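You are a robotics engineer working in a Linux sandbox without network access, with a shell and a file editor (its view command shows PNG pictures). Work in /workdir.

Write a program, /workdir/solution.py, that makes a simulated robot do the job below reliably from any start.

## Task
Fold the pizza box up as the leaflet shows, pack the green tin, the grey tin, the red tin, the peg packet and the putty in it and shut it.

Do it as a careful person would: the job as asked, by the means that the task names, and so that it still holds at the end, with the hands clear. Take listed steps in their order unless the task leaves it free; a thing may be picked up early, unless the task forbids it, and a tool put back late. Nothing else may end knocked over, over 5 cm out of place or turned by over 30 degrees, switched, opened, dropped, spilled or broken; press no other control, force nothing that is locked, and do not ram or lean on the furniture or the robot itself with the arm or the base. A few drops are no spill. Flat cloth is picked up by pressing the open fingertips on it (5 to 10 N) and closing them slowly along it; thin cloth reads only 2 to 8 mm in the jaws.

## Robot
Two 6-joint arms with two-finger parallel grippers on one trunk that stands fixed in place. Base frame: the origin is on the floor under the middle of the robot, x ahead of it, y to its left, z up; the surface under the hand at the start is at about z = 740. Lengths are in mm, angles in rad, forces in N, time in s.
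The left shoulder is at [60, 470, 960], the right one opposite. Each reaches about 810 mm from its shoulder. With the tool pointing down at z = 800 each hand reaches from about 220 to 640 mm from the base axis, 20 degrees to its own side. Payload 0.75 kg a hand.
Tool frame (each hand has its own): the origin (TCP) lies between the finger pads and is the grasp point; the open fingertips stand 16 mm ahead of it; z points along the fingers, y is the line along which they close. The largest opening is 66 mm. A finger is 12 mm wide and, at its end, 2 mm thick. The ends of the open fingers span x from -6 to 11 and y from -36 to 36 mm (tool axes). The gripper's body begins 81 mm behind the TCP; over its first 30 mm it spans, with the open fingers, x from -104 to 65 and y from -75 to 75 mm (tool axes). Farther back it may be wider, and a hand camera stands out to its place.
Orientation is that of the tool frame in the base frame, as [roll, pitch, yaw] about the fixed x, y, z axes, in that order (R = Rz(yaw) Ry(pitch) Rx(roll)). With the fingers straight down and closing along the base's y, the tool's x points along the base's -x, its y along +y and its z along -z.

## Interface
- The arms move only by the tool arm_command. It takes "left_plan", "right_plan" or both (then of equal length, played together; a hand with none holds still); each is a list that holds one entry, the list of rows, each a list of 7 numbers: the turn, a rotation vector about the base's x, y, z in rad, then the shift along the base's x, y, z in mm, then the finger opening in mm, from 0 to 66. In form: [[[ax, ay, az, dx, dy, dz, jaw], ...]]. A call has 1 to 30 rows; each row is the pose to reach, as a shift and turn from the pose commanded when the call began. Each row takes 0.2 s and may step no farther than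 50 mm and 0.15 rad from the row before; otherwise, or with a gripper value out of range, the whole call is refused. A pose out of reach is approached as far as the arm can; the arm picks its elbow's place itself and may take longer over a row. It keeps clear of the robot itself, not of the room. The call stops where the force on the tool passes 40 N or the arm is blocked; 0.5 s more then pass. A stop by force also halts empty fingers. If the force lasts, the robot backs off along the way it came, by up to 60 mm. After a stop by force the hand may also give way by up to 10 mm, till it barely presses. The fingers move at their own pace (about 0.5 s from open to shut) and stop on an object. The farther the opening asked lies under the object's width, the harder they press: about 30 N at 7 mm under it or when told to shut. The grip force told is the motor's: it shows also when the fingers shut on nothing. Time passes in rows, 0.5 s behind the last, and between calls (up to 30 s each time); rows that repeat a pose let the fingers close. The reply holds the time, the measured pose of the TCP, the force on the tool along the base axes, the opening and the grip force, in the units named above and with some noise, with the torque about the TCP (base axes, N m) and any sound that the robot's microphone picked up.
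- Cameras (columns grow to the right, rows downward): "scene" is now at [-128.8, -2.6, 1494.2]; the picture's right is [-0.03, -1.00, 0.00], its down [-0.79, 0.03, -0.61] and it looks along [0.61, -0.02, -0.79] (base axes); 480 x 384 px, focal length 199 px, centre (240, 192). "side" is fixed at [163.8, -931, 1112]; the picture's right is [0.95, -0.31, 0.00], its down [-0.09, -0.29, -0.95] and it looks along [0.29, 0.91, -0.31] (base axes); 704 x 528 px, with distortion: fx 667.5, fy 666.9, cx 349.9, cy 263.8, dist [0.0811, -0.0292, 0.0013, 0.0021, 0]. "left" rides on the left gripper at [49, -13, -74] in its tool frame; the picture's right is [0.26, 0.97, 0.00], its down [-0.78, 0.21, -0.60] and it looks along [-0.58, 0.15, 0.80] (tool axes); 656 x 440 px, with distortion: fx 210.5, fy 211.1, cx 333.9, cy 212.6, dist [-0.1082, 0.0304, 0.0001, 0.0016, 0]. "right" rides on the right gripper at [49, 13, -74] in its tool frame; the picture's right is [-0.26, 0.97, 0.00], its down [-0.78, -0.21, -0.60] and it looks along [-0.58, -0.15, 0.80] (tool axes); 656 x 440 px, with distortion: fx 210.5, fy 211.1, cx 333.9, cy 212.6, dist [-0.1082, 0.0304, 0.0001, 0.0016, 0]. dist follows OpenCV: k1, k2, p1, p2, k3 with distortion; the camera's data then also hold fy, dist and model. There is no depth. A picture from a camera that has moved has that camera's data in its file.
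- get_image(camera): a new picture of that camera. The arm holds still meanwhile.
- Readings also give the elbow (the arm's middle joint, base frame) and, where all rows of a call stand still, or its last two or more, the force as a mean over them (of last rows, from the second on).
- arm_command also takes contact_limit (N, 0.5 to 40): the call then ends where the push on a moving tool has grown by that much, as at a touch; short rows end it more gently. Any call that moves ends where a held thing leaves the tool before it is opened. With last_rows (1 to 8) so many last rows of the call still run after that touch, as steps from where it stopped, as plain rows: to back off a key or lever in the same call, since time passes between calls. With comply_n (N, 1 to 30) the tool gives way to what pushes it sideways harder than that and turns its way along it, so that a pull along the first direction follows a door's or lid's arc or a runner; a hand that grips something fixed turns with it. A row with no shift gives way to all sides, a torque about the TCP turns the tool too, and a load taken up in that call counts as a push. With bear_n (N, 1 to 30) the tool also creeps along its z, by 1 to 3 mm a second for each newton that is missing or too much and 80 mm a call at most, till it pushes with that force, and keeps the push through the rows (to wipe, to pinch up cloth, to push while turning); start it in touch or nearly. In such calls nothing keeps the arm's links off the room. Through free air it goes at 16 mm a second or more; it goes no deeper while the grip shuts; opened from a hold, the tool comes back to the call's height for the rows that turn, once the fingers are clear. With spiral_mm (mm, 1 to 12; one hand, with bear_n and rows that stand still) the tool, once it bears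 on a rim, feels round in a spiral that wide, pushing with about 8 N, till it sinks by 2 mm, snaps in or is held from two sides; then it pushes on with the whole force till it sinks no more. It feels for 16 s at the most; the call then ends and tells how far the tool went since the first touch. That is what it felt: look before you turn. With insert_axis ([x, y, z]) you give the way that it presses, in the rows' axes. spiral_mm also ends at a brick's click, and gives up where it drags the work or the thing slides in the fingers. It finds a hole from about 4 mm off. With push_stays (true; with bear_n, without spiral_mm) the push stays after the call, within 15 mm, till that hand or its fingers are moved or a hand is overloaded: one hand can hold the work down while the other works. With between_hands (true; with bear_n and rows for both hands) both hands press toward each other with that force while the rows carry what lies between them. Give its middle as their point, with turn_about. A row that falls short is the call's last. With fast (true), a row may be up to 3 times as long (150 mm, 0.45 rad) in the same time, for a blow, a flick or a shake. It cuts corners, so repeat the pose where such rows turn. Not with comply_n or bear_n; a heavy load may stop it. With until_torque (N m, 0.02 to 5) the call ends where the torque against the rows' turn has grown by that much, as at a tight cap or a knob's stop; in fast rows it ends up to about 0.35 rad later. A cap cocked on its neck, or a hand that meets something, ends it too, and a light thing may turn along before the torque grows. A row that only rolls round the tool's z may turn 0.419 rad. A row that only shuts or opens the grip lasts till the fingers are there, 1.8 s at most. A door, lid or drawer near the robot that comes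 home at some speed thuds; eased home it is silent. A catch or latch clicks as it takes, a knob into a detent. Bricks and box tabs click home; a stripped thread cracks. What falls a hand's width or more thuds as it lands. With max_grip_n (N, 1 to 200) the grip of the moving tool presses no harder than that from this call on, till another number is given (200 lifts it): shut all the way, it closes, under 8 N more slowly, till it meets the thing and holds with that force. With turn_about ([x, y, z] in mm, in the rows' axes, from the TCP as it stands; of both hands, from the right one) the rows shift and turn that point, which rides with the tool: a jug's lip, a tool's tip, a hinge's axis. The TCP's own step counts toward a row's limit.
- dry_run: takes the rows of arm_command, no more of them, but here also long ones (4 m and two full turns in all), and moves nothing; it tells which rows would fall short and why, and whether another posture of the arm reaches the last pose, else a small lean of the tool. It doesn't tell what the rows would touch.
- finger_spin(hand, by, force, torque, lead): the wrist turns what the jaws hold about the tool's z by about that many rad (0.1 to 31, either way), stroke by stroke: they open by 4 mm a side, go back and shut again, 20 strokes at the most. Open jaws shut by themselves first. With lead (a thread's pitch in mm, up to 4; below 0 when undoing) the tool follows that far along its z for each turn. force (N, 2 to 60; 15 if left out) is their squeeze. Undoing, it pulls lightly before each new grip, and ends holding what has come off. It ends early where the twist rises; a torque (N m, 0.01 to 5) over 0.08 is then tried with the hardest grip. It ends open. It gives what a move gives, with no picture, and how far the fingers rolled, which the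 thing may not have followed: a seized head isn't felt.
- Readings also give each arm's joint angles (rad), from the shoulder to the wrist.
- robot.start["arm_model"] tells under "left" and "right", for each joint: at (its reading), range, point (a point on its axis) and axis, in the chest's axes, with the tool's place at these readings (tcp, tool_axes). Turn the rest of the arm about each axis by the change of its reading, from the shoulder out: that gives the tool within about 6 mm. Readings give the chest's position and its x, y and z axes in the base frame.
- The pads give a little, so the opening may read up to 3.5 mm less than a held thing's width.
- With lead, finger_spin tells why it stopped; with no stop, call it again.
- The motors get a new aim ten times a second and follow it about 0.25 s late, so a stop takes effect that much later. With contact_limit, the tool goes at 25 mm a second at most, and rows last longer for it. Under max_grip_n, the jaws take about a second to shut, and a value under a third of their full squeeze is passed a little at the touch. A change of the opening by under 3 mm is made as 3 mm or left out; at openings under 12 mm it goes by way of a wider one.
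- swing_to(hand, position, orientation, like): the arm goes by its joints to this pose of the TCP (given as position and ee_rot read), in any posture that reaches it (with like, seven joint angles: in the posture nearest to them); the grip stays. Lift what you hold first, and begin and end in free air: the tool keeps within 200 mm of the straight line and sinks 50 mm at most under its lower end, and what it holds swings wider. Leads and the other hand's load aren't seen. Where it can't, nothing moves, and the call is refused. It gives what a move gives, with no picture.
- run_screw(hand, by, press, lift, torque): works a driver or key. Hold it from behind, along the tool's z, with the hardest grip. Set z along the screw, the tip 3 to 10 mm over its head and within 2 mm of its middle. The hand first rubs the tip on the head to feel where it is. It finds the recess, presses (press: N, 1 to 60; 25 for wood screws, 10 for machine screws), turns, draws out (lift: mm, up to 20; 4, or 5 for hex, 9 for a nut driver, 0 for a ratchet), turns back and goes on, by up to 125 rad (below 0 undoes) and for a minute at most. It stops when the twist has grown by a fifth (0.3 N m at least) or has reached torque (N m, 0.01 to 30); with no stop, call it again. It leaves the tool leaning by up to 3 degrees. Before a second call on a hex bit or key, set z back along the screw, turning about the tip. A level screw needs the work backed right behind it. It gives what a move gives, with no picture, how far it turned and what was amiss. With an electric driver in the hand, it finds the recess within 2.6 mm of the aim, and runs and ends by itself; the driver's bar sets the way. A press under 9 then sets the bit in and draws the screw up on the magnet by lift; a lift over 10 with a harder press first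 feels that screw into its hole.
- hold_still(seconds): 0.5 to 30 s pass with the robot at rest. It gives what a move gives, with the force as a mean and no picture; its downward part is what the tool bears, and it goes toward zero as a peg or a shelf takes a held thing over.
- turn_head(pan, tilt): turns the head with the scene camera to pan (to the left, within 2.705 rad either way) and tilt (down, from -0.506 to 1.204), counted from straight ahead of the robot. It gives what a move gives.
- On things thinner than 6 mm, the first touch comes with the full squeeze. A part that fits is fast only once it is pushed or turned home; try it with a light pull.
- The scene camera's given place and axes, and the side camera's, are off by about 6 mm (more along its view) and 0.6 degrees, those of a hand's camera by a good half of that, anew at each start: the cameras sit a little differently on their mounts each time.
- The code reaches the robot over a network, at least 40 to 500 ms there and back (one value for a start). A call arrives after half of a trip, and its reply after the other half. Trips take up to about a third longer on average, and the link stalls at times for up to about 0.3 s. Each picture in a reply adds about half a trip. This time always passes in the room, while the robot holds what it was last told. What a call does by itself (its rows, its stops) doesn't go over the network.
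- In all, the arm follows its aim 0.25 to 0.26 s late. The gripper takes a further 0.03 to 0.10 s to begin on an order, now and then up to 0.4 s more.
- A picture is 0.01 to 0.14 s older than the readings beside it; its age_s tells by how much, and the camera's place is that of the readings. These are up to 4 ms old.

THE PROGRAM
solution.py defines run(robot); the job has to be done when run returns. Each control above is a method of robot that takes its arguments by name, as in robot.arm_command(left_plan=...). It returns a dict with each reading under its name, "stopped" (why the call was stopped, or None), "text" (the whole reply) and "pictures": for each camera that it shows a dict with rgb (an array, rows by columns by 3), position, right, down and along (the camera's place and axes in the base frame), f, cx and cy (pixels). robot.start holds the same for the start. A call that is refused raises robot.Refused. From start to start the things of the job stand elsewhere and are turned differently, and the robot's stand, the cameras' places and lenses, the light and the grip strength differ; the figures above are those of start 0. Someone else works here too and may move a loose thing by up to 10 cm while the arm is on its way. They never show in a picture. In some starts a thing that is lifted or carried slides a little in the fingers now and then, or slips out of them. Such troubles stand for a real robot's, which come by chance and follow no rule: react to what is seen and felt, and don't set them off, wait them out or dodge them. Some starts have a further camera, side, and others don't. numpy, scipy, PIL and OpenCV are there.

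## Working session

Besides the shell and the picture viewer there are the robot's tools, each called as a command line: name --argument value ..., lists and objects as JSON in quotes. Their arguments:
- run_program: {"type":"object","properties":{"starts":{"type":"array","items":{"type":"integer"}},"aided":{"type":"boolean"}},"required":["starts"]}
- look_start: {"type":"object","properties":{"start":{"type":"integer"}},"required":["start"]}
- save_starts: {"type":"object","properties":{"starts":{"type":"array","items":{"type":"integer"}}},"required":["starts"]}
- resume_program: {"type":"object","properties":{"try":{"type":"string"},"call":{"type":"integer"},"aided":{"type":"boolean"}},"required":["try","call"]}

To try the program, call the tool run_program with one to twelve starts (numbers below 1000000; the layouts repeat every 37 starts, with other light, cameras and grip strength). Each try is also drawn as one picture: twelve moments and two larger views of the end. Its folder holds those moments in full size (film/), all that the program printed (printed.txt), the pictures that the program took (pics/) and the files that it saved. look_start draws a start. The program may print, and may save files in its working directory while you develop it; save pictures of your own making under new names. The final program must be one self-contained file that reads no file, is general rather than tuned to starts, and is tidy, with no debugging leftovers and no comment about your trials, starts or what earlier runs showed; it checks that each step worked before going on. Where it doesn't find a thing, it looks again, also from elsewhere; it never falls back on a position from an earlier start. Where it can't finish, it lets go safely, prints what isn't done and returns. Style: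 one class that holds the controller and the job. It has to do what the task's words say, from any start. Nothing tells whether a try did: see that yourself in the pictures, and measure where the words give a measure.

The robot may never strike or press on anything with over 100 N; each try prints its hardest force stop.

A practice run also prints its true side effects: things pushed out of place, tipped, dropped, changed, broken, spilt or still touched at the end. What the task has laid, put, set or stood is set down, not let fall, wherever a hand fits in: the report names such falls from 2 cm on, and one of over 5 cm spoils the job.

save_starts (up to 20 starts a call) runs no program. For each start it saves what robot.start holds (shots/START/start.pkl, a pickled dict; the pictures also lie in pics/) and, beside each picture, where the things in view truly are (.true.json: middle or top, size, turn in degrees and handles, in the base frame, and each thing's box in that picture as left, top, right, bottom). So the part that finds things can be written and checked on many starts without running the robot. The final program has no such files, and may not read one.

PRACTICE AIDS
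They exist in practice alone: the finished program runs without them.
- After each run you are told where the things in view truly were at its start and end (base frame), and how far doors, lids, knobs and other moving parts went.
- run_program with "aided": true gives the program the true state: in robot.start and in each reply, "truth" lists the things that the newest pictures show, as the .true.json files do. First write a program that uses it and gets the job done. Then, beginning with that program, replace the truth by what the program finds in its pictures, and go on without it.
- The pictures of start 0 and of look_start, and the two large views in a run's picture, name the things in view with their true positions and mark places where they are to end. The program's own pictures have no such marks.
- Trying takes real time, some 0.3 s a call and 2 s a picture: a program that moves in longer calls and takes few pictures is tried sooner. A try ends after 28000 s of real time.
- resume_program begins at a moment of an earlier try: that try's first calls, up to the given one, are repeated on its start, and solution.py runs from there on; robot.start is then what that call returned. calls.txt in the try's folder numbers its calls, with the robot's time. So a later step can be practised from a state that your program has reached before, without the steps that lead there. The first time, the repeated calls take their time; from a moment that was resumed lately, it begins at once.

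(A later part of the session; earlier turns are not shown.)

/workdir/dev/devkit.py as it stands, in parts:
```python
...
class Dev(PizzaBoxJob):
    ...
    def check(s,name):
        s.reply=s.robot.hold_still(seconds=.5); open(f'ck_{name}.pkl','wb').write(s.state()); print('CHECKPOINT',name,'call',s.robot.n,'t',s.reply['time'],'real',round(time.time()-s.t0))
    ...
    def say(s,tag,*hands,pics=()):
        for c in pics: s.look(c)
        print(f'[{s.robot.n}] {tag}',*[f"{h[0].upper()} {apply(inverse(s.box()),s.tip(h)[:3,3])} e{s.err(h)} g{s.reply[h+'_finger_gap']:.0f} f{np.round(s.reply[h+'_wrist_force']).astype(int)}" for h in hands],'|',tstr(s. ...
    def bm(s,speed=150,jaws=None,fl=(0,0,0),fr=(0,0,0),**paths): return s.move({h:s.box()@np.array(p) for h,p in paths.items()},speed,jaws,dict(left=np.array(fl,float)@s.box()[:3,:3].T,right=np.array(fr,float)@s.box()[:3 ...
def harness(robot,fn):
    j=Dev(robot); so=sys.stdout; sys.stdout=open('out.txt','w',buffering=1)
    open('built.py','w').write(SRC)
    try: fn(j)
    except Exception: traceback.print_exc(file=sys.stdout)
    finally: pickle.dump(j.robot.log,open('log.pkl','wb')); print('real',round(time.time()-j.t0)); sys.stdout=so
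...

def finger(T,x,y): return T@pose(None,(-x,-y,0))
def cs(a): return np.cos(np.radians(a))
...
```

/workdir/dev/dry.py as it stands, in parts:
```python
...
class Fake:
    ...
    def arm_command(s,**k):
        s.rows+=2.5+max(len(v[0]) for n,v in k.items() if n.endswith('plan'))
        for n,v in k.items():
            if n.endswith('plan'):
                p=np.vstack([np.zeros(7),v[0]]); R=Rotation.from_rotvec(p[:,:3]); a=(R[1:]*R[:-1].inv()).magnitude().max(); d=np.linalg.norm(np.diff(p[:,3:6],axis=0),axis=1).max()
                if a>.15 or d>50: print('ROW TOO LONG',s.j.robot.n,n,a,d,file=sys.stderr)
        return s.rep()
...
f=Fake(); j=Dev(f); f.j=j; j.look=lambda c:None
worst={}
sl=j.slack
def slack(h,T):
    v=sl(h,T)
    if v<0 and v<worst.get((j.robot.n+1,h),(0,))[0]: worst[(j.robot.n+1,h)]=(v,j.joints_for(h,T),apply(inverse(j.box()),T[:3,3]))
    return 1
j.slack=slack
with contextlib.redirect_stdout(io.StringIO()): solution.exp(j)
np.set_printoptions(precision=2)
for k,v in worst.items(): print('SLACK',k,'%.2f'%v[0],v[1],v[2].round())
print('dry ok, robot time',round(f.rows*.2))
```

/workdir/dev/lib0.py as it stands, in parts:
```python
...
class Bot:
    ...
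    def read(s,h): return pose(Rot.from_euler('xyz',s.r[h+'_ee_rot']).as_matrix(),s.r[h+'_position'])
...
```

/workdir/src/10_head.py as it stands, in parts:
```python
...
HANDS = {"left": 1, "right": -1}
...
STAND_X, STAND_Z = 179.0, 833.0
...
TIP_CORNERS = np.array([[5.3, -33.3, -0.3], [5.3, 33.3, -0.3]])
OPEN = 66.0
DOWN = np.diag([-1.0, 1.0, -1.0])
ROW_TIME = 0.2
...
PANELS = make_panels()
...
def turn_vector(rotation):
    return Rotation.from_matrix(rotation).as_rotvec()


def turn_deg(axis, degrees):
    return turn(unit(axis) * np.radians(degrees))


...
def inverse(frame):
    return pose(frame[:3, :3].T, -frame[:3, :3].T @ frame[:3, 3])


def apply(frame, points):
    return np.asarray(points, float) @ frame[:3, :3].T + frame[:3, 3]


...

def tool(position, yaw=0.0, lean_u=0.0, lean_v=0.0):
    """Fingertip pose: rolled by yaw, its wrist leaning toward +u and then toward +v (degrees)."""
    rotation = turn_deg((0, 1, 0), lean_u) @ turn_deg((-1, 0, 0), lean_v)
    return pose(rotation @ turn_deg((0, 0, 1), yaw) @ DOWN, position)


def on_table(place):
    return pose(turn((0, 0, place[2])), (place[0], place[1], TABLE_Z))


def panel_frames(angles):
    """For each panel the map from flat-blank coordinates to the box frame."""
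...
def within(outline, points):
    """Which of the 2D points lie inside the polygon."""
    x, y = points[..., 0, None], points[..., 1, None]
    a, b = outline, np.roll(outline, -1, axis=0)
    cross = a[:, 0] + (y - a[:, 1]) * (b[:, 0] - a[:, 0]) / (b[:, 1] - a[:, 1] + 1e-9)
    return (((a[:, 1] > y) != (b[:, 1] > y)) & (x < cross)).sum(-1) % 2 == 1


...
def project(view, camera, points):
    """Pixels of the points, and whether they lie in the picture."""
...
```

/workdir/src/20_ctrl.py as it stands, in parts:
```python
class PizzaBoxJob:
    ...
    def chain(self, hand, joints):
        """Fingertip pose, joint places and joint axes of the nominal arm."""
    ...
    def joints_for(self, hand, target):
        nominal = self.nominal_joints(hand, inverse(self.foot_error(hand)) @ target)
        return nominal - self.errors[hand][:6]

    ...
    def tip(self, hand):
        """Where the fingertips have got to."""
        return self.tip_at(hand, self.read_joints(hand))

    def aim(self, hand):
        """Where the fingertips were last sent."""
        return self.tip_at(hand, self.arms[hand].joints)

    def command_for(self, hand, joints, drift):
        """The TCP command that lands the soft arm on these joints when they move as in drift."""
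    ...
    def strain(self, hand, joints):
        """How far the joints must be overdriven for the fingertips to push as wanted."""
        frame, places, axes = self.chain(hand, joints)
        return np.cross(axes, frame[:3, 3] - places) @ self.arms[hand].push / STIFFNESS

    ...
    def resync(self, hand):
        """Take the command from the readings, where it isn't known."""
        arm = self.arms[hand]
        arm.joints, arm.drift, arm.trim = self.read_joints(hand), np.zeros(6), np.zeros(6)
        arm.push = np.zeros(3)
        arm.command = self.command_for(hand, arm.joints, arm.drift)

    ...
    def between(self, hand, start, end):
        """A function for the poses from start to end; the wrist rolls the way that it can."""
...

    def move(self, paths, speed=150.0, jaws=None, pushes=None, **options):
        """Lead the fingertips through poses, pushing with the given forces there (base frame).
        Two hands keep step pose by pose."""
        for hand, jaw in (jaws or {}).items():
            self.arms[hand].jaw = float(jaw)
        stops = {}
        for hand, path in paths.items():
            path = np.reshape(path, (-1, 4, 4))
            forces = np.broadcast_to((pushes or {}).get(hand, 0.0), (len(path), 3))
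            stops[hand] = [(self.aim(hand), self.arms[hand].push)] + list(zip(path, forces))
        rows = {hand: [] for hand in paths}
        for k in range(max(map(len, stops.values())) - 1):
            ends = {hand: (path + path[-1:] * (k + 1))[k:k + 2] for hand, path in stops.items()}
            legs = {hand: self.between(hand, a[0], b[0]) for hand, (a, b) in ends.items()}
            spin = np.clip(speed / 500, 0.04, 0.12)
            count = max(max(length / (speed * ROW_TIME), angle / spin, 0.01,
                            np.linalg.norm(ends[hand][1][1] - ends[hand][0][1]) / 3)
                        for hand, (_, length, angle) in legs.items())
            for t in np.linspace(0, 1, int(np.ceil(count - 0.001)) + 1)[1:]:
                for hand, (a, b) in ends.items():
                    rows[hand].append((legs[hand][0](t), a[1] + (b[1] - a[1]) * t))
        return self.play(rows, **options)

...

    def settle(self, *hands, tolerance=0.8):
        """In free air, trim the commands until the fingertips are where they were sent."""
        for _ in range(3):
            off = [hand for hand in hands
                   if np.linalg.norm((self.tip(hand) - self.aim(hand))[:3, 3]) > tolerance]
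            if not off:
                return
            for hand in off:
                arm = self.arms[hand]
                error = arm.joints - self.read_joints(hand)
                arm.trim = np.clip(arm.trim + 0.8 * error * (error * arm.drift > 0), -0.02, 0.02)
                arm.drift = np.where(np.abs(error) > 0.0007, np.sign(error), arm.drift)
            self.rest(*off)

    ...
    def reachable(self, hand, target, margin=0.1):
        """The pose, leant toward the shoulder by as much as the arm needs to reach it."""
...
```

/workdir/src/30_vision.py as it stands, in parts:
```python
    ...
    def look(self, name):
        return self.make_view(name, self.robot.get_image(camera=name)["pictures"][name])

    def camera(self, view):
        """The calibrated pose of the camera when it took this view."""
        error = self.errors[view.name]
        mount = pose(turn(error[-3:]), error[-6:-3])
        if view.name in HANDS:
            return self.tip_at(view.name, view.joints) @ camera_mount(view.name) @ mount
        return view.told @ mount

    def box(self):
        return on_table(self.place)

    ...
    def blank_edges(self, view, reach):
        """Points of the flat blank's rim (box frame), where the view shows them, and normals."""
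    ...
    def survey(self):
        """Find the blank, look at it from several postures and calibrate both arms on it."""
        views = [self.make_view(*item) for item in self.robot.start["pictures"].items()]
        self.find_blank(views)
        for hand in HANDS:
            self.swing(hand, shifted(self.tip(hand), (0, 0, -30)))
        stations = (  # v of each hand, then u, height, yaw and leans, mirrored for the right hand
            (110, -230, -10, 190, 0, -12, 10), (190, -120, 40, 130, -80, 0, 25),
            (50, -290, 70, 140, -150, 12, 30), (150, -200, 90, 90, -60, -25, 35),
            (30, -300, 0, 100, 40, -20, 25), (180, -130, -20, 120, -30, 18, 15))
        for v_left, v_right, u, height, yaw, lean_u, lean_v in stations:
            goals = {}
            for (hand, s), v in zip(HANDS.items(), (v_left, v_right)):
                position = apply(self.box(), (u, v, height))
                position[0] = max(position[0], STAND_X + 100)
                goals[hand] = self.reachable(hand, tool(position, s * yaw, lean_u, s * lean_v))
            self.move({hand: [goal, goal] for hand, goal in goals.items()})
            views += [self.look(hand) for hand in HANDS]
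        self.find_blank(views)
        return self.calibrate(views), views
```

View /workdir/tmp/a.png

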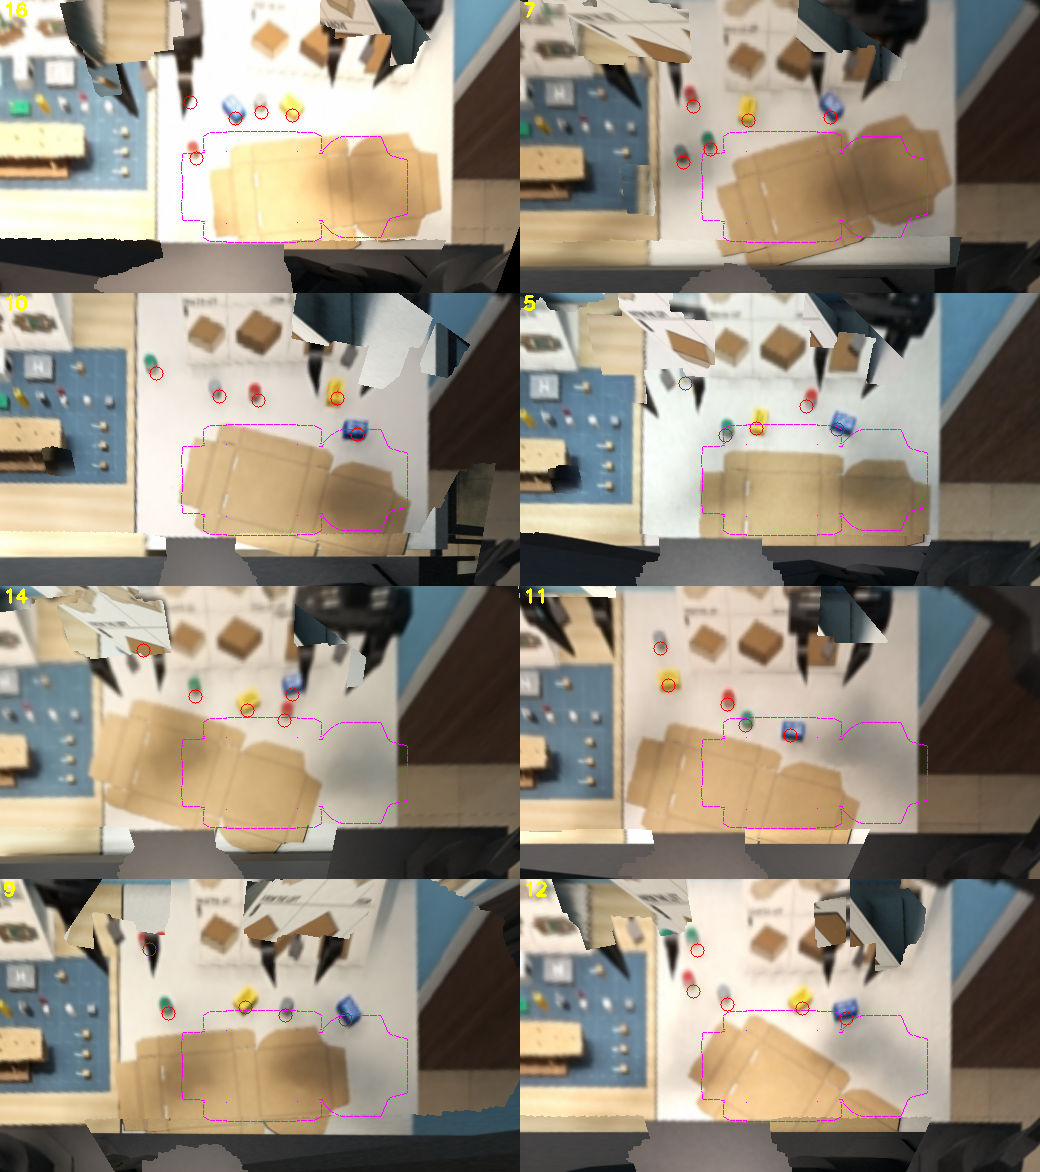

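```bash
cd /workdir; python3 - <<'E'
import re
h=open('src/10_head.py').read()
h=h.replace('''def tool(position, yaw=0.0, lean_u=0.0, lean_v=0.0):
    """Fingertip pose: rolled by yaw, its wrist leaning toward +u and then toward +v (degrees)."""
    rotation = turn_deg((0, 1, 0), lean_u) @ turn_deg((-1, 0, 0), lean_v)
    return pose(rotation @ turn_deg((0, 0, 1), yaw) @ DOWN, position)
''','''def cos(degrees):
    return np.cos(np.radians(degrees))


def sin(degrees):
    return np.sin(np.radians(degrees))


def tool(yaw=0.0, lean_u=0.0, lean_v=0.0):
    """A hand's rotation: rolled by yaw, the wrist leaning toward +v, then toward +u (degrees)."""
    lean = turn_deg((0, 1, 0), lean_u) @ turn_deg((-1, 0, 0), lean_v)
    return lean @ turn_deg(UP, yaw) @ DOWN


def stop(position, rotation, jaw=0.0, push=(0, 0, 0), finger=(0, 0, 0)):
    """A waypoint. The position is that of the middle between the fingertips, or else that of
    the lowest inner corner of the fingertip which lies in the direction `finger`."""
    side = np.sign(np.round(rotation[:, 1] @ finger, 3))
    corner = (np.clip(-60 * rotation[2, 0], -TIP_HALF, TIP_HALF) * np.any(finger), side * jaw / 2, 0)
    return SimpleNamespace(pose=pose(rotation, position - rotation @ corner), jaw=float(jaw),
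                           push=np.array(push, float))


def carried(frame, waypoint):
    return SimpleNamespace(pose=frame @ waypoint.pose, jaw=waypoint.jaw,
                           push=frame[:3, :3] @ waypoint.push)
''')
h=h.replace('OPEN = 66.0\n','TIP_HALF = 5.3\nOPEN = 66.0\nUP = np.array([0.0, 0.0, 1.0])\n')
open('src/10_head.py','w').write(h)
c=open('src/20_ctrl.py').read()
a=c.index('    def move(self'); b=c.index('    def settle(')
c=c[:a]+'''    def last_stop(self, hand):
        arm = self.arms[hand]
        return SimpleNamespace(pose=self.aim(hand), jaw=arm.jaw, push=arm.push)

    def move(self, paths, speed=150.0, frame=None, **options):
        """Lead the hands through their waypoints, which are given in the box frame unless another
        frame is named. Two hands keep step waypoint by waypoint."""
        frame = self.box() if frame is None else frame
        stops = {hand: [self.last_stop(hand)] + [carried(frame, point) for point in path]
                 for hand, path in paths.items()}
        rows = {hand: [] for hand in paths}
        for k in range(max(map(len, stops.values())) - 1):
            ends = {hand: (path + path[-1:] * (k + 1))[k:k + 2] for hand, path in stops.items()}
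            legs, count = {}, 0.01
            for hand, (a, b) in ends.items():
                legs[hand], length, angle = self.between(hand, a.pose, b.pose)
                count = max(count, (length + abs(b.jaw - a.jaw) / 4) / (speed * ROW_TIME),
                            angle / np.clip(speed / 500, 0.04, 0.12),
                            np.linalg.norm(b.push - a.push) / 3)
            for t in np.linspace(0, 1, int(np.ceil(count - 0.001)) + 1)[1:]:
                for hand, (a, b) in ends.items():
                    rows[hand].append(SimpleNamespace(
                        pose=legs[hand](t), jaw=a.jaw + (b.jaw - a.jaw) * t,
                        push=a.push + (b.push - a.push) * t))
        return self.play(rows, **options)

    def play(self, rows, **options):
        """Send waypoints (base frame) as they are, one a row; tell whether they all ran."""
        total = max(map(len, rows.values()))
        for first in range(0, total, 30):
            plans = {}
            for hand, points in rows.items():
                arm, plan = self.arms[hand], []
                origin = arm.command
                for point in points[first:first + 30]:
                    if self.slack(hand, point.pose) < -0.2:
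                        raise RuntimeError(f"a pose is out of the {hand} arm's reach")
                    before = arm.joints + self.strain(hand, arm.joints)
                    arm.joints = self.joints_for(hand, point.pose)
                    arm.push, arm.jaw = point.push, float(np.clip(point.jaw, 0, OPEN))
                    step = arm.joints + self.strain(hand, arm.joints) - before
                    arm.drift = np.clip(arm.drift + step / 0.0005, -1, 1)
                    arm.trim = arm.trim * np.exp(-np.abs(step).max() / 0.1)
                    arm.command = self.command_for(hand, arm.joints, arm.drift)
                    plan.append([*turn_vector(arm.command[:3, :3] @ origin[:3, :3].T).tolist(),
                                 *(arm.command[:3, 3] - origin[:3, 3]).tolist(), arm.jaw])
                plans[hand + "_plan"] = [plan]
            self.reply = self.robot.arm_command(**plans, **options)
            if self.reply["stopped"]:
                for hand in rows:
                    self.resync(hand)
                return False
        return True

    def rest(self, *hands, rows=1, **options):
        return self.play({hand: [self.last_stop(hand)] * rows for hand in hands}, **options)

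'''+c[b:]
c=c.replace('''    def aim(self, hand):''','''    def lag(self, hand):
        """How far the fingertips are from where they were sent, in the box's axes."""
        return (self.tip(hand) - self.aim(hand))[:3, 3] @ self.box()[:3, :3]

    def aim(self, hand):''')
open('src/20_ctrl.py','w').write(c)
v=open('src/30_vision.py').read()
v=v.replace('''                goals[hand] = self.reachable(hand, tool(position, s * yaw, lean_u, s * lean_v))
            self.move({hand: [goal, goal] for hand, goal in goals.items()})''','''                goal = self.reachable(hand, pose(tool(s * yaw, lean_u, s * lean_v), position))
                goals[hand] = [stop(position, goal[:3, :3], OPEN)] * 2
            self.move(goals, frame=np.eye(4))''')
open('src/30_vision.py','w').write(v)
d=open('dev/devkit.py').read()
d=re.sub(r"    def bm\(.*\n","    def bm(s,speed=150,**paths): return s.move({h:p if isinstance(p,list) else [p] for h,p in paths.items()},speed)\n",d)
d=d[:d.index('def finger(T')]
open('dev/devkit.py','w').write(d)
y=open('dev/dry.py').read()
y=y[:y.index("worst={}")]+'''worst={}
from scipy.spatial import cKDTree
def cloud(g):
    P=[]
    def bx(x0,x1,y0,y1,d0,d1,tag,st=8):
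        G=np.stack(np.meshgrid(*[np.linspace(a,b,max(2,int(abs(b-a)/st)+1)) for a,b in((x0,x1),(y0,y1),(-d0,-d1))],indexing='ij'),-1); m=np.ones(G.shape[:3],bool); m[1:-1,1:-1,1:-1]=0; P.append(np.c_[G[m],np.full(m.sum(),tag)])
    for s in(1,-1):
        for d in(0,8,16,26,36,50,64,78,90): e=min(d,64); bx(-5.3-e*.33,5.3+e*.33,s*(g/2+e*.1),s*(g/2+2+e*.38),d,d,0 if d<60 else 1,12)
    bx(-30,30,-75,75,91,116,2); bx(35,62,-28,28,91,111,3); bx(-113,-30,-25,25,111,151,4); bx(-33,33,-33,33,116,245,5,14)
    return np.vstack(P)
NM=['finger','fingertop','rail','cam','mount','body','forearm']; _c={}
def body(h,T=None,g=None):
    g=round(j.arms[h].jaw if g is None else g); C=_c.setdefault(g,None)
    if C is None: C=_c[g]=cloud(g)
    T=j.aim(h) if T is None else T; pl=j.chain(h,j.joints_for(h,T))[1]
    F=np.array([pl[2]+(pl[3]-pl[2])*t+o for t in np.linspace(0,1,12) for o in np.r_[np.eye(3),-np.eye(3)]*35])
    return np.vstack([apply(T,C[:,:3]),F]),np.r_[C[:,3],np.full(len(F),6)].astype(int)
def note(k,v,lim,txt):
    k=(j.robot.n+1,)+k
    if v<lim and v<worst.get(k,(1e9,))[0]: worst[k]=(v,txt)
play=j.play
def checked(rows,**o):
    n=max(map(len,rows.values()))
    for i in sorted({*range(0,n,2),n-1}):
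        B={h:body(h,rows[h][i].pose,rows[h][i].jaw) if h in rows else body(h) for h in HANDS}
        for h in rows:
            T=rows[h][i].pose; P,t=B[h]; at=apply(inverse(j.box()),T[:3,3]).round()
            note((h,'slack'),sl(h,T),0,f'{j.joints_for(h,T).round(2)} {at}')
            z=np.where(t>0,P[:,2]-740,99); note((h,'table'),z.min(),12,f'{NM[t[z.argmin()]]} {at}')
            d=np.hypot(np.maximum(P[:,0]-STAND_X,0),np.maximum(np.abs(P[:,2]-STAND_Z+8)-8,0)); note((h,'stand'),d.min(),10,f'{NM[t[d.argmin()]]} {at}')
            Q=apply(inverse(j.box()),P[t>0])
            for name,F in panel_frames(j.angles).items():
                L=apply(inverse(F),Q); d=np.where(within(PANELS[name].outline,L),np.abs(L[:,2]-1.4),99); note((h,name),d.min(),6,f'{NM[t[t>0][d.argmin()]]} {at}')
        d,k=cKDTree(B['left'][0]).query(B['right'][0],distance_upper_bound=40); m=d.argmin()
        if d[m]<40: note(('both','hands'),d[m],15,f"L {NM[B['left'][1][k[m]]]} R {NM[B['right'][1][m]]}")
    return play(rows,**o)
sl=j.slack; j.slack=lambda h,T:max(sl(h,T),-.19); j.play=checked; j.dry=True
np.set_printoptions(precision=2)
with contextlib.redirect_stdout(io.StringIO()): solution.exp(j)
for k,v in worst.items(): print(*k,'%.2f'%v[0],v[1])
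print('dry ok, calls',j.robot.n,'robot time',round(f.rows*.2))
'''
open('dev/dry.py','w').write(y)
E
echo /workdir/runs/005_start2/ck_cal.pkl > dev/resume.txt
cat > solution.py <<'E'
import sys; sys.path.insert(0,'/workdir/dev')
from devkit import *
def exp(j):
    j.look('side')
    P={'left':np.array([0,70,0.]),'right':np.array([0,-240,0.])}
    R={'left':tool(0,0,10),'right':tool(0,0,0)}
    def both(w,f=(0,0,0),d=(0,0,0)): return {h:[stop(P[h]+d+UP*w,R[h],0,f)] for h in HANDS}
    j.move(both(30)); j.move(both(8),40); j.move(both(2,(0,0,-4)),15); j.say('down','left','right')
    for d in (10,20,30,40):
        j.move(both(2,(0,0,-4),(d,0,0)),20); j.say('d%d'%d,'left','right')
    for d in (20,0,-20):
        j.move(both(2,(0,0,-4),(d,0,0)),20); j.say('d%d'%d,'left','right')
    for d in (-15,-30):
        j.move(both(2,(0,0,-4),(0,d,0)),20); j.say('v%d'%d,'left','right')
def run(robot): harness(robot,exp)
E
python3 dev/dry.py
```

```text
dry ok, calls 33 robot time 16
```

resume_program --try "005_start2" --call 21 --aided true

```text
start 2: the program ran to its end; ended at 50 s after 13 calls; force stops 0; side effects: pz box is still touched; pz box lid is still touched; picture: runs/023_start2/film.png
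truly, at the start (base frame, mm): pizza box middle [361.0, -26.0, 741.0], turned -178.0 degrees; green tin middle [562.0, 15.0, 752.0], turned 104.0 degrees; pizza box inside top [361.0, -28.0, 743.0], turned -178.0 degrees; grey tin middle [579.0, 99.0, 752.0], turned 154.0 degrees; red tin middle [635.0, 72.0, 752.0], turned 96.0 degrees; peg packet middle [601.0, -87.0, 749.0], turned 168.0 degrees; putty middle [592.0, -183.0, 750.0], turned 64.0 degrees; pizza box inner wall middle [354.0, 156.0, 741.0], turned to -0.0 degrees (shut 90.0, open 0.0); pizza box wall top middle [355.0, 127.0, 741.0], turned to -0.0 degrees (shut 90.0, open 0.0); pizza box front wall middle [356.0, 97.0, 741.0], turned to -0.0 degrees (shut 90.0, open 0.0); pizza box right front ear middle [238.0, 92.0, 741.0], turned to -0.0 degrees (shut 90.0, open 0.0); pizza box back wall middle [366.0, -149.0, 741.0], turned to -0.0 degrees (shut 90.0, open 0.0); pizza box right back ear middle [248.0, -153.0, 741.0], turned to 0.0 degrees (shut 90.0, open 0.0); pizza box left front ear middle [474.0, 101.0, 741.0], turned to -0.0 degrees (shut 90.0, open 0.0); pizza box right side middle [243.0, -31.0, 741.0], turned to 0.0 degrees (shut 90.0, open 0.0); pizza box lid middle [371.0, -267.0, 741.0], turned to 0.0 degrees (shut 90.0, open 0.0)
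truly, at the end (base frame, mm): pizza box middle [375.0, -48.0, 741.0], turned -177.0 degrees; green tin middle [562.0, 15.0, 752.0], turned 104.0 degrees; pizza box inside top [375.0, -50.0, 743.0], turned -177.0 degrees; grey tin middle [579.0, 99.0, 752.0], turned 154.0 degrees; red tin middle [635.0, 72.0, 752.0], turned 96.0 degrees; peg packet middle [601.0, -87.0, 749.0], turned 168.0 degrees; putty middle [592.0, -183.0, 750.0], turned 64.0 degrees; pizza box lid middle [389.0, -289.0, 741.0], turned to -0.0 degrees (shut 90.0, open 0.0); pizza box front wall middle [368.0, 75.0, 742.0], turned to 0.0 degrees (shut 90.0, open 0.0); pizza box wall top middle [366.0, 105.0, 742.0], turned to 0.0 degrees (shut 90.0, open 0.0); pizza box right lid wing middle [282.0, -299.0, 742.0], turned to 0.1 degrees (shut 90.0, open 0.0); pizza box lid flap middle [396.0, -402.0, 742.0], turned to 0.1 degrees (shut 90.0, open 0.0); pizza box inner wall middle [364.0, 134.0, 742.0], turned to -0.0 degrees (shut 90.0, open 0.0); pizza box back wall middle [382.0, -171.0, 741.0], turned to 0.0 degrees (shut 90.0, open 0.0); pizza box left lid wing middle [497.0, -286.0, 742.0], turned to 0.2 degrees (shut 90.0, open 0.0); pizza box right front ear middle [250.0, 67.0, 742.0], turned to 0.0 degrees (shut 90.0, open 0.0)
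truly, parts that move: pizza box inner wall turns from 90 (shut) to 0 (open) degrees: -0 at the start, -0 to -0 on the way, -0 at the end; pizza box wall top turns from 90 (shut) to 0 (open) degrees: -0 at the start, -0 to -0 on the way, 0 at the end; pizza box front wall turns from 90 (shut) to 0 (open) degrees: -0 at the start, -0 to -0 on the way, 0 at the end; pizza box right front ear turns from 90 (shut) to 0 (open) degrees: -0 at the start, -0 to -0 on the way, 0 at the end; pizza box back wall turns from 90 (shut) to 0 (open) degrees: -0 at the start, -0 to -0 on the way, 0 at the end; pizza box right back ear turns from 90 (shut) to 0 (open) degrees: 0 at the start, 0 to 0 on the way, 0 at the end; pizza box left front ear turns from 90 (shut) to 0 (open) degrees: -0 at the start, -0 to -0 on the way, 0 at the end; pizza box right side turns from 90 (shut) to 0 (open) degrees: 0 at the start, 0 to 0 on the way, 0 at the end
```

```bash
cd /workdir; ./o
```

```text
== /workdir/runs/023_start2
[25] down L [ 0.  72.3  2.8] e[0.  2.3 0.8] g0 f[-4  6 10] R [  -1.4 -241.4    2.5] e[-1.4 -1.4  0.5] g0 f[ 0 -1 10] | box 361 -26 741 y2 t0 
[26] d10 L [ 5.6 69.3  2.8] e[-4.4 -0.7  0.8] g0 f[-8  8  9] R [   5.6 -241.9    2.5] e[-4.4 -1.9  0.5] g0 f[-9 -5 12] | box 367 -27 741 y2 t0 
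[27] d20 L [13.6 67.   2.4] e[-6.4 -3.   0.4] g0 f[-8  8 10] R [  15.7 -241.     2.4] e[-4.3 -1.   0.4] g0 f[-9 -5 11] | box 375 -28 741 y3 t0 
[28] d30 L [23.  66.   2.7] e[-7.  -4.   0.7] g0 f[-8  6 10] R [  26.5 -240.     2.1] e[-3.5  0.   0.1] g0 f[-10  -4  15] | box 383 -27 741 y3 t0 
[29] d40 L [32.  65.6  2.8] e[-8.  -4.4  0.8] g0 f[-8  6  8] R [  36.2 -239.3    2.2] e[-3.8  0.7  0.2] g0 f[-9 -4 10] | box 392 -27 741 y3 t0 
[30] d20 L [24.  71.2  2.9] e[4.  1.2 0.9] g0 f[ 7 -6  0] R [  23.1 -239.9    2.5] e[3.1 0.1 0.5] g0 f[6 2 0] | box 386 -25 741 y3 t0 
[31] d0 L [ 5.2 72.1  2.8] e[5.2 2.1 0.8] g0 f[ 8 -4 -1] R [   2.  -241.6    2.8] e[ 2.  -1.6  0.8] g0 f[7 1 0] | box 373 -26 741 y3 t0 
[32] d-20 L [-13.1  73.2   3. ] e[6.9 3.2 1. ] g0 f[ 6 -4  0] R [ -17.4 -241.6    2.9] e[ 2.6 -1.6  0.9] g0 f[ 6  2 -1] | box 360 -27 742 y3 t0 
[33] v-15 L [-1.3 56.6  2.7] e[-1.3  1.6  0.7] g0 f[-7  8  8] R [  -4.3 -252.3    2.6] e[-4.3  2.7  0.6] g0 f[-7  0 10] | box 370 -37 741 y3 t0 
[34] v-30 L [ 3.1 44.1  2.7] e[3.1 4.1 0.7] g0 f[-4  8  8] R [   0.1 -266.7    2.6] e[0.1 3.3 0.6] g0 f[3 4 0] | box 375 -48 741 y3 t0 
real 27
```

```bash
cd /workdir; cat > src/40_job.py <<'E'
    # ------------------------------------------------------------ folding
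    def here(self, hand):
        """The hand's last waypoint in the box frame."""
        return carried(inverse(self.box()), self.last_stop(hand))

    def raised(self, hand, height):
        """The hand's last waypoint without its push and at least this high."""
        now = self.here(hand)
        return stop([*now.pose[:2, 3], max(height, now.pose[2, 3])], now.pose[:3, :3], now.jaw)

    def travel(self, goals, height=90.0):
        """Go up, across and down to a waypoint for each hand."""
        paths = {}
        for hand, goal in goals.items():
            above = stop([*goal.pose[:2, 3], max(height, goal.pose[2, 3])], goal.pose[:3, :3], goal.jaw)
            paths[hand] = [self.raised(hand, height), above, goal]
        self.move(paths)

    def hold_down(self, hand, spot, rotation, brace=(0, 0), force=27.0):
        """From just above it, press the box on the table with the shut fingers."""
        self.move({hand: [stop([*spot, CARD - 0.8], rotation, finger=UP),
                          stop([*spot, CARD - 0.8], rotation, 0, [*brace, -force], UP)]}, 25)

    def on_flap(self, crease, out, radius, angle, rotation, jaw=0.0, inward=0.0, onward=0.0, sink=0.0):
        """The outer fingertip on an arc about a crease, pushing toward the crease and along the arc."""
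        radial, along = cos(angle) * out + sin(angle) * UP, cos(angle) * UP - sin(angle) * out
        return stop(crease + radius * radial - sink * UP, rotation, jaw,
                    onward * along - inward * radial, out)

    def fold_side(self, s):
        out = np.array([s, 0.0, 0.0])
        crease = np.array([s * SIDE_U, -15.0, 0.0])
        holder, lifter = tool(-90, -12 * s, 25), tool(90, 8 if s > 0 else 0, -32)
        spot = (-25 * s, 5)

        def arc(radius, angle, inward=0.0, onward=0.0, sink=1.0, jaw=50):
            return self.on_flap(crease, out, radius, angle, lifter, jaw, inward, onward, sink)
        self.travel({"left": stop([*spot, 10], holder, finger=UP), "right": arc(58, 0, sink=-8)})
        self.hold_down("left", spot, holder, (4 * s, 0))
        self.move({"right": [arc(58, 0, sink=1.5)]}, 20)
        self.dbg("landed", "left", "right")
        self.move({"right": [arc(52, 0, 15)]}, 10)
        self.dbg("pressed", "right")
        self.move({"right": [arc(52, a, 15, f) for a, f in ((10, 4), (20, 7), (27, 5), (34, 3.5))]}, 20)
        self.dbg("lifted", "right")
        self.move({"right": [arc(56, 34), arc(62, 30), arc(60, 0, sink=-2)]}, 40)
        self.dbg("let go", "right", pics=["right"])
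        self.move({"right": [arc(52, a - 11, 3, 4) for a in (15, 30, 45, 60, 75)]}, 40)
        self.dbg("75", "right")
        self.move({"right": [arc(43, a, 0, 4, jaw=0) for a in (90, 105, 120, 135)]}, 40)
        self.dbg("135", "left", "right")
        self.move({"right": [arc(50, 120, jaw=0), arc(85, 100, jaw=0)]}, 60)
        self.angles["far side" if s > 0 else "near side"] = 78
        self.dbg("done", "right", pics=["right", "left", "side"])

E
sed -i 's/^    def bm(/    dbg=say\n    def bm(/' dev/devkit.py
cat > solution.py <<'E'
import sys; sys.path.insert(0,'/workdir/dev')
from devkit import *
def exp(j):
    j.look('side')
    P={'left':np.array([0,70,0.]),'right':np.array([0,-240,0.])}
    R={'left':tool(0,0,10),'right':tool(0,0,0)}
    def both(w,f=(0,0,0)): return {h:[stop(P[h]+UP*w,R[h],0,f)] for h in HANDS}
    j.move(both(30)); j.move(both(8),40); j.move(both(2,(0,0,-4)),15)
    j.place=np.array([384,-30,0.]); j.move(both(2,(1,0,-4)),30); j.move(both(60)); j.say('moved')
    j.place=np.array([378,-30,0.])
    j.move({'left':[stop((20,90,140),tool(0,0,10),66)],'right':[stop((20,-200,140),tool(0,0,-10),66)]})
    if not hasattr(j,'dry'): print(j.fit_place([j.look(h) for h in HANDS]),j.place[:2],np.degrees(j.place[2]))
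    j.look('side'); j.check('placed')
    j.fold_side(1); j.fold_side(-1); j.check('sides')
def fit_place(j,views):
    from scipy.optimize import least_squares
    for reach in (20,10,5,3):
        E=[(v,*j.blank_edges(v,reach)) for v in views]
        def f(p): return np.concatenate([((project(v,inverse(on_table(p))@j.camera(v),P)[0]-px)*ac).sum(1) for v,P,px,ac in E])
        r=least_squares(f,j.place,loss='cauchy',f_scale=reach/4,x_scale=[1,1,.005]); j.place=r.x
    return len(r.fun),np.median(abs(r.fun))
Dev.fit_place=fit_place
def run(robot): harness(robot,exp)
E
python3 dev/dry.py
```

```text
37 both hands 1.92 L mount R mount
37 right stand 0.00 rail [-124.  -11.   11.]
39 right stand 0.00 rail [-124.  -11.    8.]
40 right stand 0.70 rail [-123.  -11.    1.]
41 right stand 5.76 rail [-118.  -11.    5.]
42 right stand 0.00 rail [-126.  -11.    5.]
43 right stand 1.56 rail [-122.  -11.    5.]
dry ok, calls 45 robot time 50
```

```bash
cd /workdir; sed -i 's/sink=1.0, jaw=50/sink=1.0, jaw=OPEN/' src/40_job.py; sed -i 's/\[384,-30/[391,-30/; s/\[378,-30/[385,-30/' solution.py
python3 - <<'E'
s=open('src/40_job.py').read()
s=s.replace('''        self.angles["far side" if s > 0 else "near side"] = 78
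''','''        self.angles["far side" if s > 0 else "near side"] = 78
        self.travel({"left": stop((0, 60, 100), holder), "right": stop((0, -60, 100), lifter, OPEN)})
''')
open('src/40_job.py','w').write(s)
E
python3 dev/dry.py
```

```text
38 both hands 3.49 L mount R mount
47 both hands 7.87 L mount R mount
dry ok, calls 47 robot time 56
```

```bash
cd /workdir; sed -i 's/(0, 60, 100)/(0, 85, 100)/; s/(0, -60, 100)/(0, -85, 100)/' src/40_job.py; python3 dev/dry.py
```

```text
dry ok, calls 47 robot time 56
```

resume_program --try "005_start2" --call 21 --aided true

```text
start 2: the program ran to its end; ended at 104 s after 40 calls; force stops 0; side effects: none; picture: runs/024_start2/film.png
truly, at the start (base frame, mm): pizza box middle [361.0, -26.0, 741.0], turned -178.0 degrees; green tin middle [562.0, 15.0, 752.0], turned 104.0 degrees; pizza box inside top [361.0, -28.0, 743.0], turned -178.0 degrees; grey tin middle [579.0, 99.0, 752.0], turned 154.0 degrees; red tin middle [635.0, 72.0, 752.0], turned 96.0 degrees; peg packet middle [601.0, -87.0, 749.0], turned 168.0 degrees; putty middle [592.0, -183.0, 750.0], turned 64.0 degrees; pizza box inner wall middle [354.0, 156.0, 741.0], turned to -0.0 degrees (shut 90.0, open 0.0); pizza box wall top middle [355.0, 127.0, 741.0], turned to -0.0 degrees (shut 90.0, open 0.0); pizza box front wall middle [356.0, 97.0, 741.0], turned to -0.0 degrees (shut 90.0, open 0.0); pizza box right front ear middle [238.0, 92.0, 741.0], turned to -0.0 degrees (shut 90.0, open 0.0); pizza box back wall middle [366.0, -149.0, 741.0], turned to -0.0 degrees (shut 90.0, open 0.0); pizza box right back ear middle [248.0, -153.0, 741.0], turned to 0.0 degrees (shut 90.0, open 0.0); pizza box left front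 ear middle [474.0, 101.0, 741.0], turned to -0.0 degrees (shut 90.0, open 0.0); pizza box right side middle [243.0, -31.0, 741.0], turned to 0.0 degrees (shut 90.0, open 0.0); pizza box lid middle [371.0, -267.0, 741.0], turned to 0.0 degrees (shut 90.0, open 0.0)
truly, at the end (base frame, mm): pizza box middle [354.0, -27.0, 741.0], turned -179.0 degrees; green tin middle [562.0, 15.0, 752.0], turned 104.0 degrees; pizza box inside top [354.0, -29.0, 743.0], turned -179.0 degrees; grey tin middle [579.0, 99.0, 752.0], turned 154.0 degrees; red tin middle [635.0, 72.0, 752.0], turned 96.0 degrees; peg packet middle [601.0, -87.0, 749.0], turned 168.0 degrees; putty middle [592.0, -183.0, 750.0], turned 64.0 degrees; pizza box back wall middle [356.0, -150.0, 741.0], turned to 0.0 degrees (shut 90.0, open 0.0); pizza box front wall middle [352.0, 96.0, 742.0], turned to 0.1 degrees (shut 90.0, open 0.0); pizza box left back ear middle [463.0, -148.0, 763.0], turned to 0.0 degrees (shut 90.0, open 0.0); pizza box left front ear middle [459.0, 97.0, 763.0], turned to -0.1 degrees (shut 90.0, open 0.0); pizza box wall top middle [351.0, 126.0, 742.0], turned to -0.0 degrees (shut 90.0, open 0.0); pizza box left side middle [461.0, -25.0, 763.0], turned to 53.4 degrees (shut 90.0, open 0.0); pizza box inner wall middle [351.0, 155.0, 742.0], turned to -0.0 degrees (shut 90.0, open 0.0); pizza box right back ear middle [238.0, -152.0, 742.0], turned to 0.6 degrees (shut 90.0, open 0.0); pizza box lid middle [358.0, -268.0, 741.0], turned to -0.0 degrees (shut 90.0, open 0.0)
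truly, parts that move: pizza box inner wall turns from 90 (shut) to 0 (open) degrees: -0 at the start, -0 to -0 on the way, -0 at the end; pizza box wall top turns from 90 (shut) to 0 (open) degrees: -0 at the start, -0 to -0 on the way, -0 at the end; pizza box front wall turns from 90 (shut) to 0 (open) degrees: -0 at the start, -0 to 0.5 on the way, 0.1 at the end; pizza box right front ear turns from 90 (shut) to 0 (open) degrees: -0 at the start, -0 to 0.1 on the way, 0 at the end; pizza box back wall turns from 90 (shut) to 0 (open) degrees: -0 at the start, -0 to 1.1 on the way, 0 at the end; pizza box right back ear turns from 90 (shut) to 0 (open) degrees: 0 at the start, 0 to 0.6 on the way, 0.6 at the end; pizza box left front ear turns from 90 (shut) to 0 (open) degrees: -0 at the start, -0.1 to -0 on the way, -0.1 at the end; pizza box right side turns from 90 (shut) to 0 (open) degrees: 0 at the start, 0 to 3.5 on the way, 0 at the end
```

```bash
cd /workdir; ./o; W=1500 python3 dev/sheet.py - side,left,right 32-999 3
```

```text
== /workdir/runs/024_start2
[27] moved | box 381 -30 741 y1 t0 
(486, np.float64(0.12572789953846675)) [386.  -30.7] 0.699166996501954
CHECKPOINT placed call 32 t 42.8 real 20
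[35] landed L [-22.9   0.6   5.2] e[2.6 0.4 1.1] g0 f[-3  0 27] R [116.8  -8.5   7. ] e[-0.4  2.   1.1] g65 f[-9 -7  5] | box 381 -30 741 y1 t0 
[36] pressed R [108.8  -9.9  10.6] e[-2.4  0.6  4.2] g66 f[24  8 -4] | box 380 -31 741 y1 t0 FS=3.4
[37] lifted R [ 99.6 -10.7  37.2] e[-2.8 -0.2  1.8] g66 f[17  5  2] | box 379 -31 741 y0 t0 FS=34
[39] let go R [119.2 -11.2   9.3] e[-0.  -0.7 -0.1] g66 f[-10  -6   3] | box 379 -31 741 y0 t0 FS=12
[40] 75 R [76.4 -4.5 53.4] e[-5.7  6.   0.3] g66 f[10  6 -2] | box 379 -31 741 y0 t0 FS=69
[41] 135 L [-25.   -0.4   5.4] e[ 0.5 -0.6  1.2] g0 f[-3 -1 29] R [74.1 -6.5 48.1] e[12.7  4.  15.9] g4 f[16  8  4] | box 379 -31 741 y0 t0 FS=107
[46] done R [ -2.1 -84.  100.7] e[-2.1  1.   0.7] g66 f[ 6  5 -3] | box 361 -35 741 y0 t0 FS=54 NBE=0.6
[49] landed L [26.4  0.7  5. ] e[0.9 0.5 0.8] g0 f[ 6 -2 29] R [-117.3   -6.5    6.2] e[-0.8  4.   4.9] g66 f[-2 -7 10] | box 361 -35 741 y0 t0 FS=54 NBE=0.6
[50] pressed R [-66.6 -22.5  11.3] e[ 43.9 -12.    9.5] g66 f[-2 -1 -3] | box 361 -35 741 y0 t0 FS=54 NBE=0.6
[51] lifted R [-62.6 -24.4  31. ] e[ 39.  -13.9   0.1] g66 f[ 1  0 -4] | box 361 -35 741 y0 t0 FS=54 NBE=0.6
[53] let go R [-117.2  -10.     6.5] e[1.3 0.5 1.6] g66 f[ 2 -1  4] | box 361 -35 741 y0 t0 FS=54 NBE=0.6
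[54] 75 R [-66.4 -14.5  48.4] e[14.9 -4.  -0.1] g66 f[-1 -1 -3] | box 361 -35 741 y0 t0 FS=54 NBE=0.6
[55] 135 L [26.1  0.7  5.1] e[0.7 0.5 0.9] g0 f[ 5 -1 30] R [-55.4 -14.5  29.4] e[ 5.6 -4.  -2.8] g0 f[-4 -3  4] | box 361 -35 741 y0 t0 FS=54 NBE=0.6
[60] done R [ -0.4 -85.8  97.7] e[-0.4 -0.8 -2.3] g66 f[-5 -3  3] | box 354 -27 741 y1 t0 FS=53 NBE=0.6
CHECKPOINT sides call 61 t 103.4 real 115
real 115
```

View /workdir/tmp/a.png

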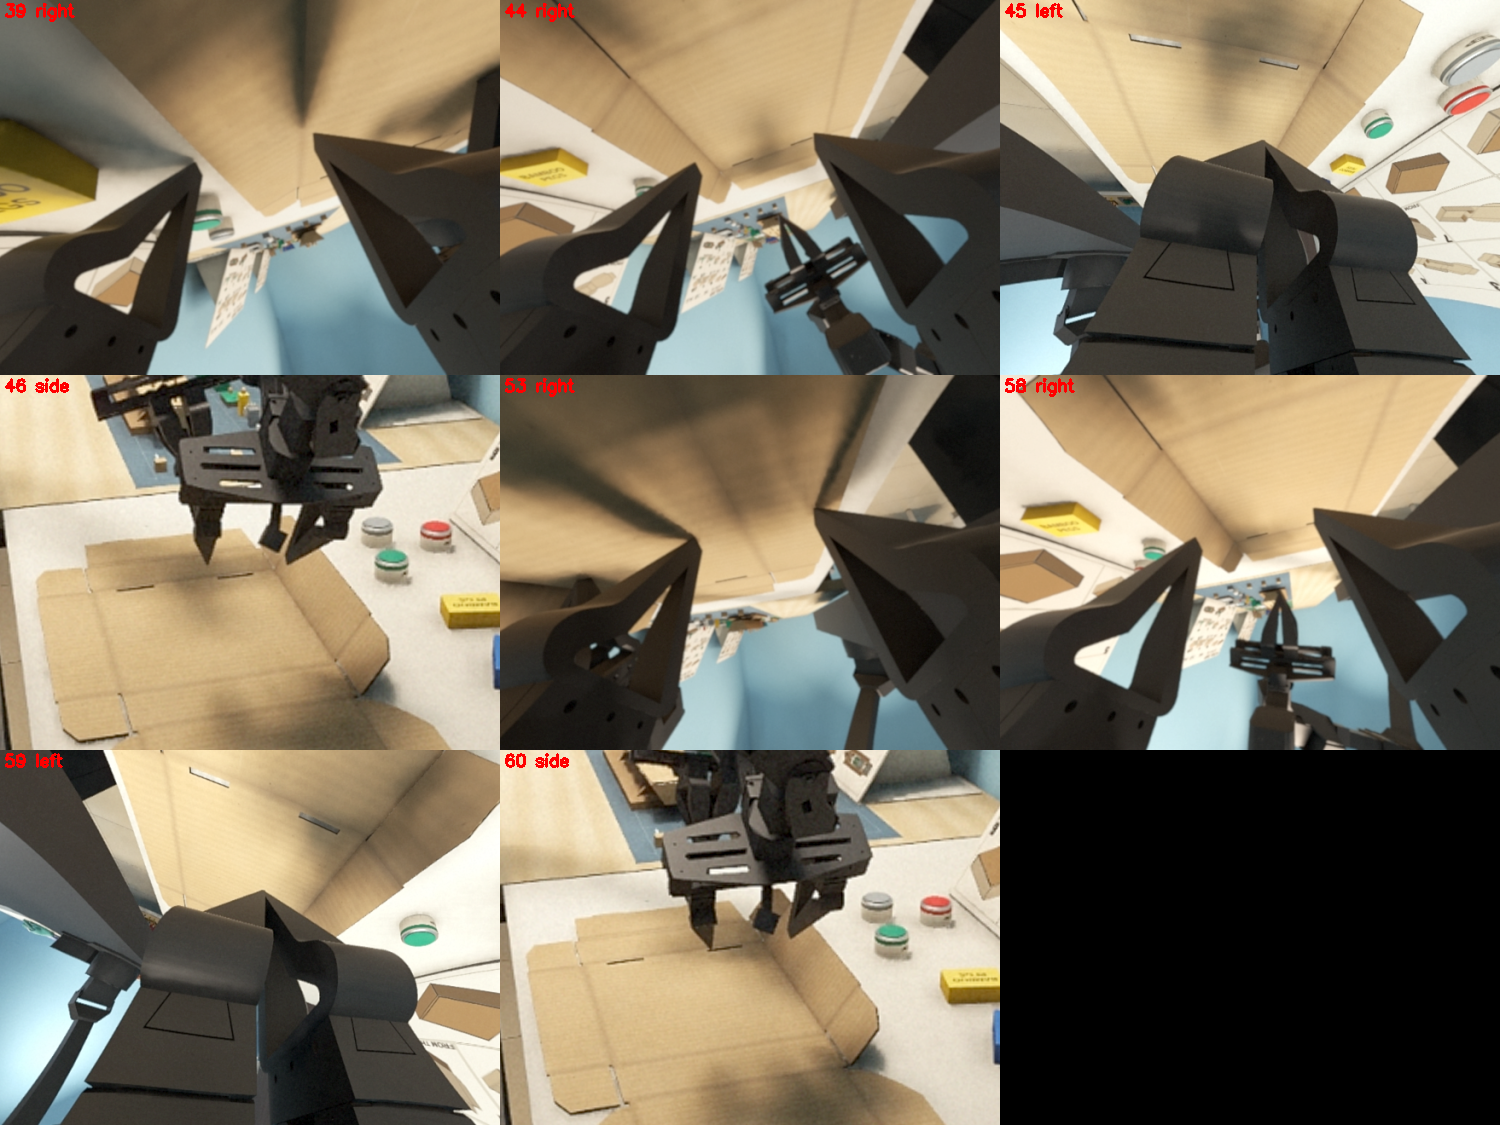

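```bash
cd /workdir; python3 - <<'E'
s=open('src/40_job.py').read()
s=s.replace("arc(43, a, 0, 4, jaw=0)","arc(43, a, 0, 4, jaw=36)").replace("[arc(50, 120, jaw=0), arc(85, 100, jaw=0)]","[arc(45, 125, jaw=36), arc(50, 85, jaw=36), arc(85, 85, jaw=36)]")
s=s.replace('''        self.travel({"left": stop((0, 85''','''        self.dbg("released", "left", "right")
        self.let_up("left")
        self.travel({"left": stop((0, 85''')
s=s.replace(''', pics=["right"])''',')').replace(', pics=["right", "left", "side"]','')
s=s.replace('''    def on_flap(''','''    def let_up(self, hand):
        now = self.here(hand)
        self.move({hand: [self.raised(hand, 0), self.raised(hand, now.pose[2, 3] + 8)]}, 40)

    def on_flap(''')
s+='''    def fold_ears(self, hand):
        e = HANDS[hand]
        other = "left" if e < 0 else "right"
        holder = tool(90 * e, 0, -25 * e)
        spot = (0, -40 * e)
        for s in (1, -1):
            rotation = tool(-90 * e, 5 * s, 15 * e)
            sweep = [stop((s * u, e * v, 35), rotation, jaw, finger=(-s, 0, 0)) for u, v, jaw in (
                (124, 131, 12), (84, 136, 44), (64, 122, 58), (59, 105, 58), (64, 79, 48), (78, 64, 20))]
            if s > 0:
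                self.travel({hand: sweep[0], other: stop([*spot, 10], holder, finger=UP)})
                self.hold_down(other, spot, holder, force=20)
            else:
                self.travel({hand: sweep[0]})
            self.move({hand: sweep[1:4]}, 50)
            self.dbg("ear 90", hand)
            self.move({hand: sweep[4:]}, 40)
            self.dbg("ear in", hand)
            self.move({hand: [sweep[4], stop((s * 59, e * 90, 50), rotation, 58, finger=(-s, 0, 0)),
                              stop((s * 59, e * 90, 90), rotation, 58, finger=(-s, 0, 0))]}, 70)
            self.dbg("ear free", hand)
            self.angles[f"{'far' if s > 0 else 'near'} {'front' if e > 0 else 'back'} ear"] = 83
        self.let_up(other)

'''
open('src/40_job.py','w').write(s)
E
cat > dev/stub.py <<'E'
import sys
open('/workdir/solution.py','w').write("import sys; sys.path.insert(0,'/workdir/dev')\nfrom devkit import *\ndef exp(j):\n"+''.join('    '+l for l in sys.stdin)+"def run(robot): harness(robot,exp)\n")
E
echo /workdir/runs/024_start2/ck_placed.pkl > dev/resume.txt
python3 dev/stub.py <<'E'
j.look('side')
j.fold_side(1); j.fold_side(-1); j.look('side'); j.check('sides')
j.fold_ears('left'); j.look('side'); j.check('fears')
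E
python3 dev/dry.py
```

```text
40 both hands 13.87 L mount R rail
41 both hands 14.79 L mount R rail
51 both hands 4.82 L mount R rail
52 both hands 2.39 L mount R rail
dry ok, calls 64 robot time 73
```

```bash
cd /workdir; sed -i 's/spot = (-25 \* s, 5)/spot = (-25 * s, 20)/; s/s \* SIDE_U, -15.0/s * SIDE_U, -20.0/' src/40_job.py; python3 dev/dry.py
```

```text
51 both hands 13.80 L mount R rail
52 both hands 12.41 L mount R rail
dry ok, calls 64 robot time 73
```

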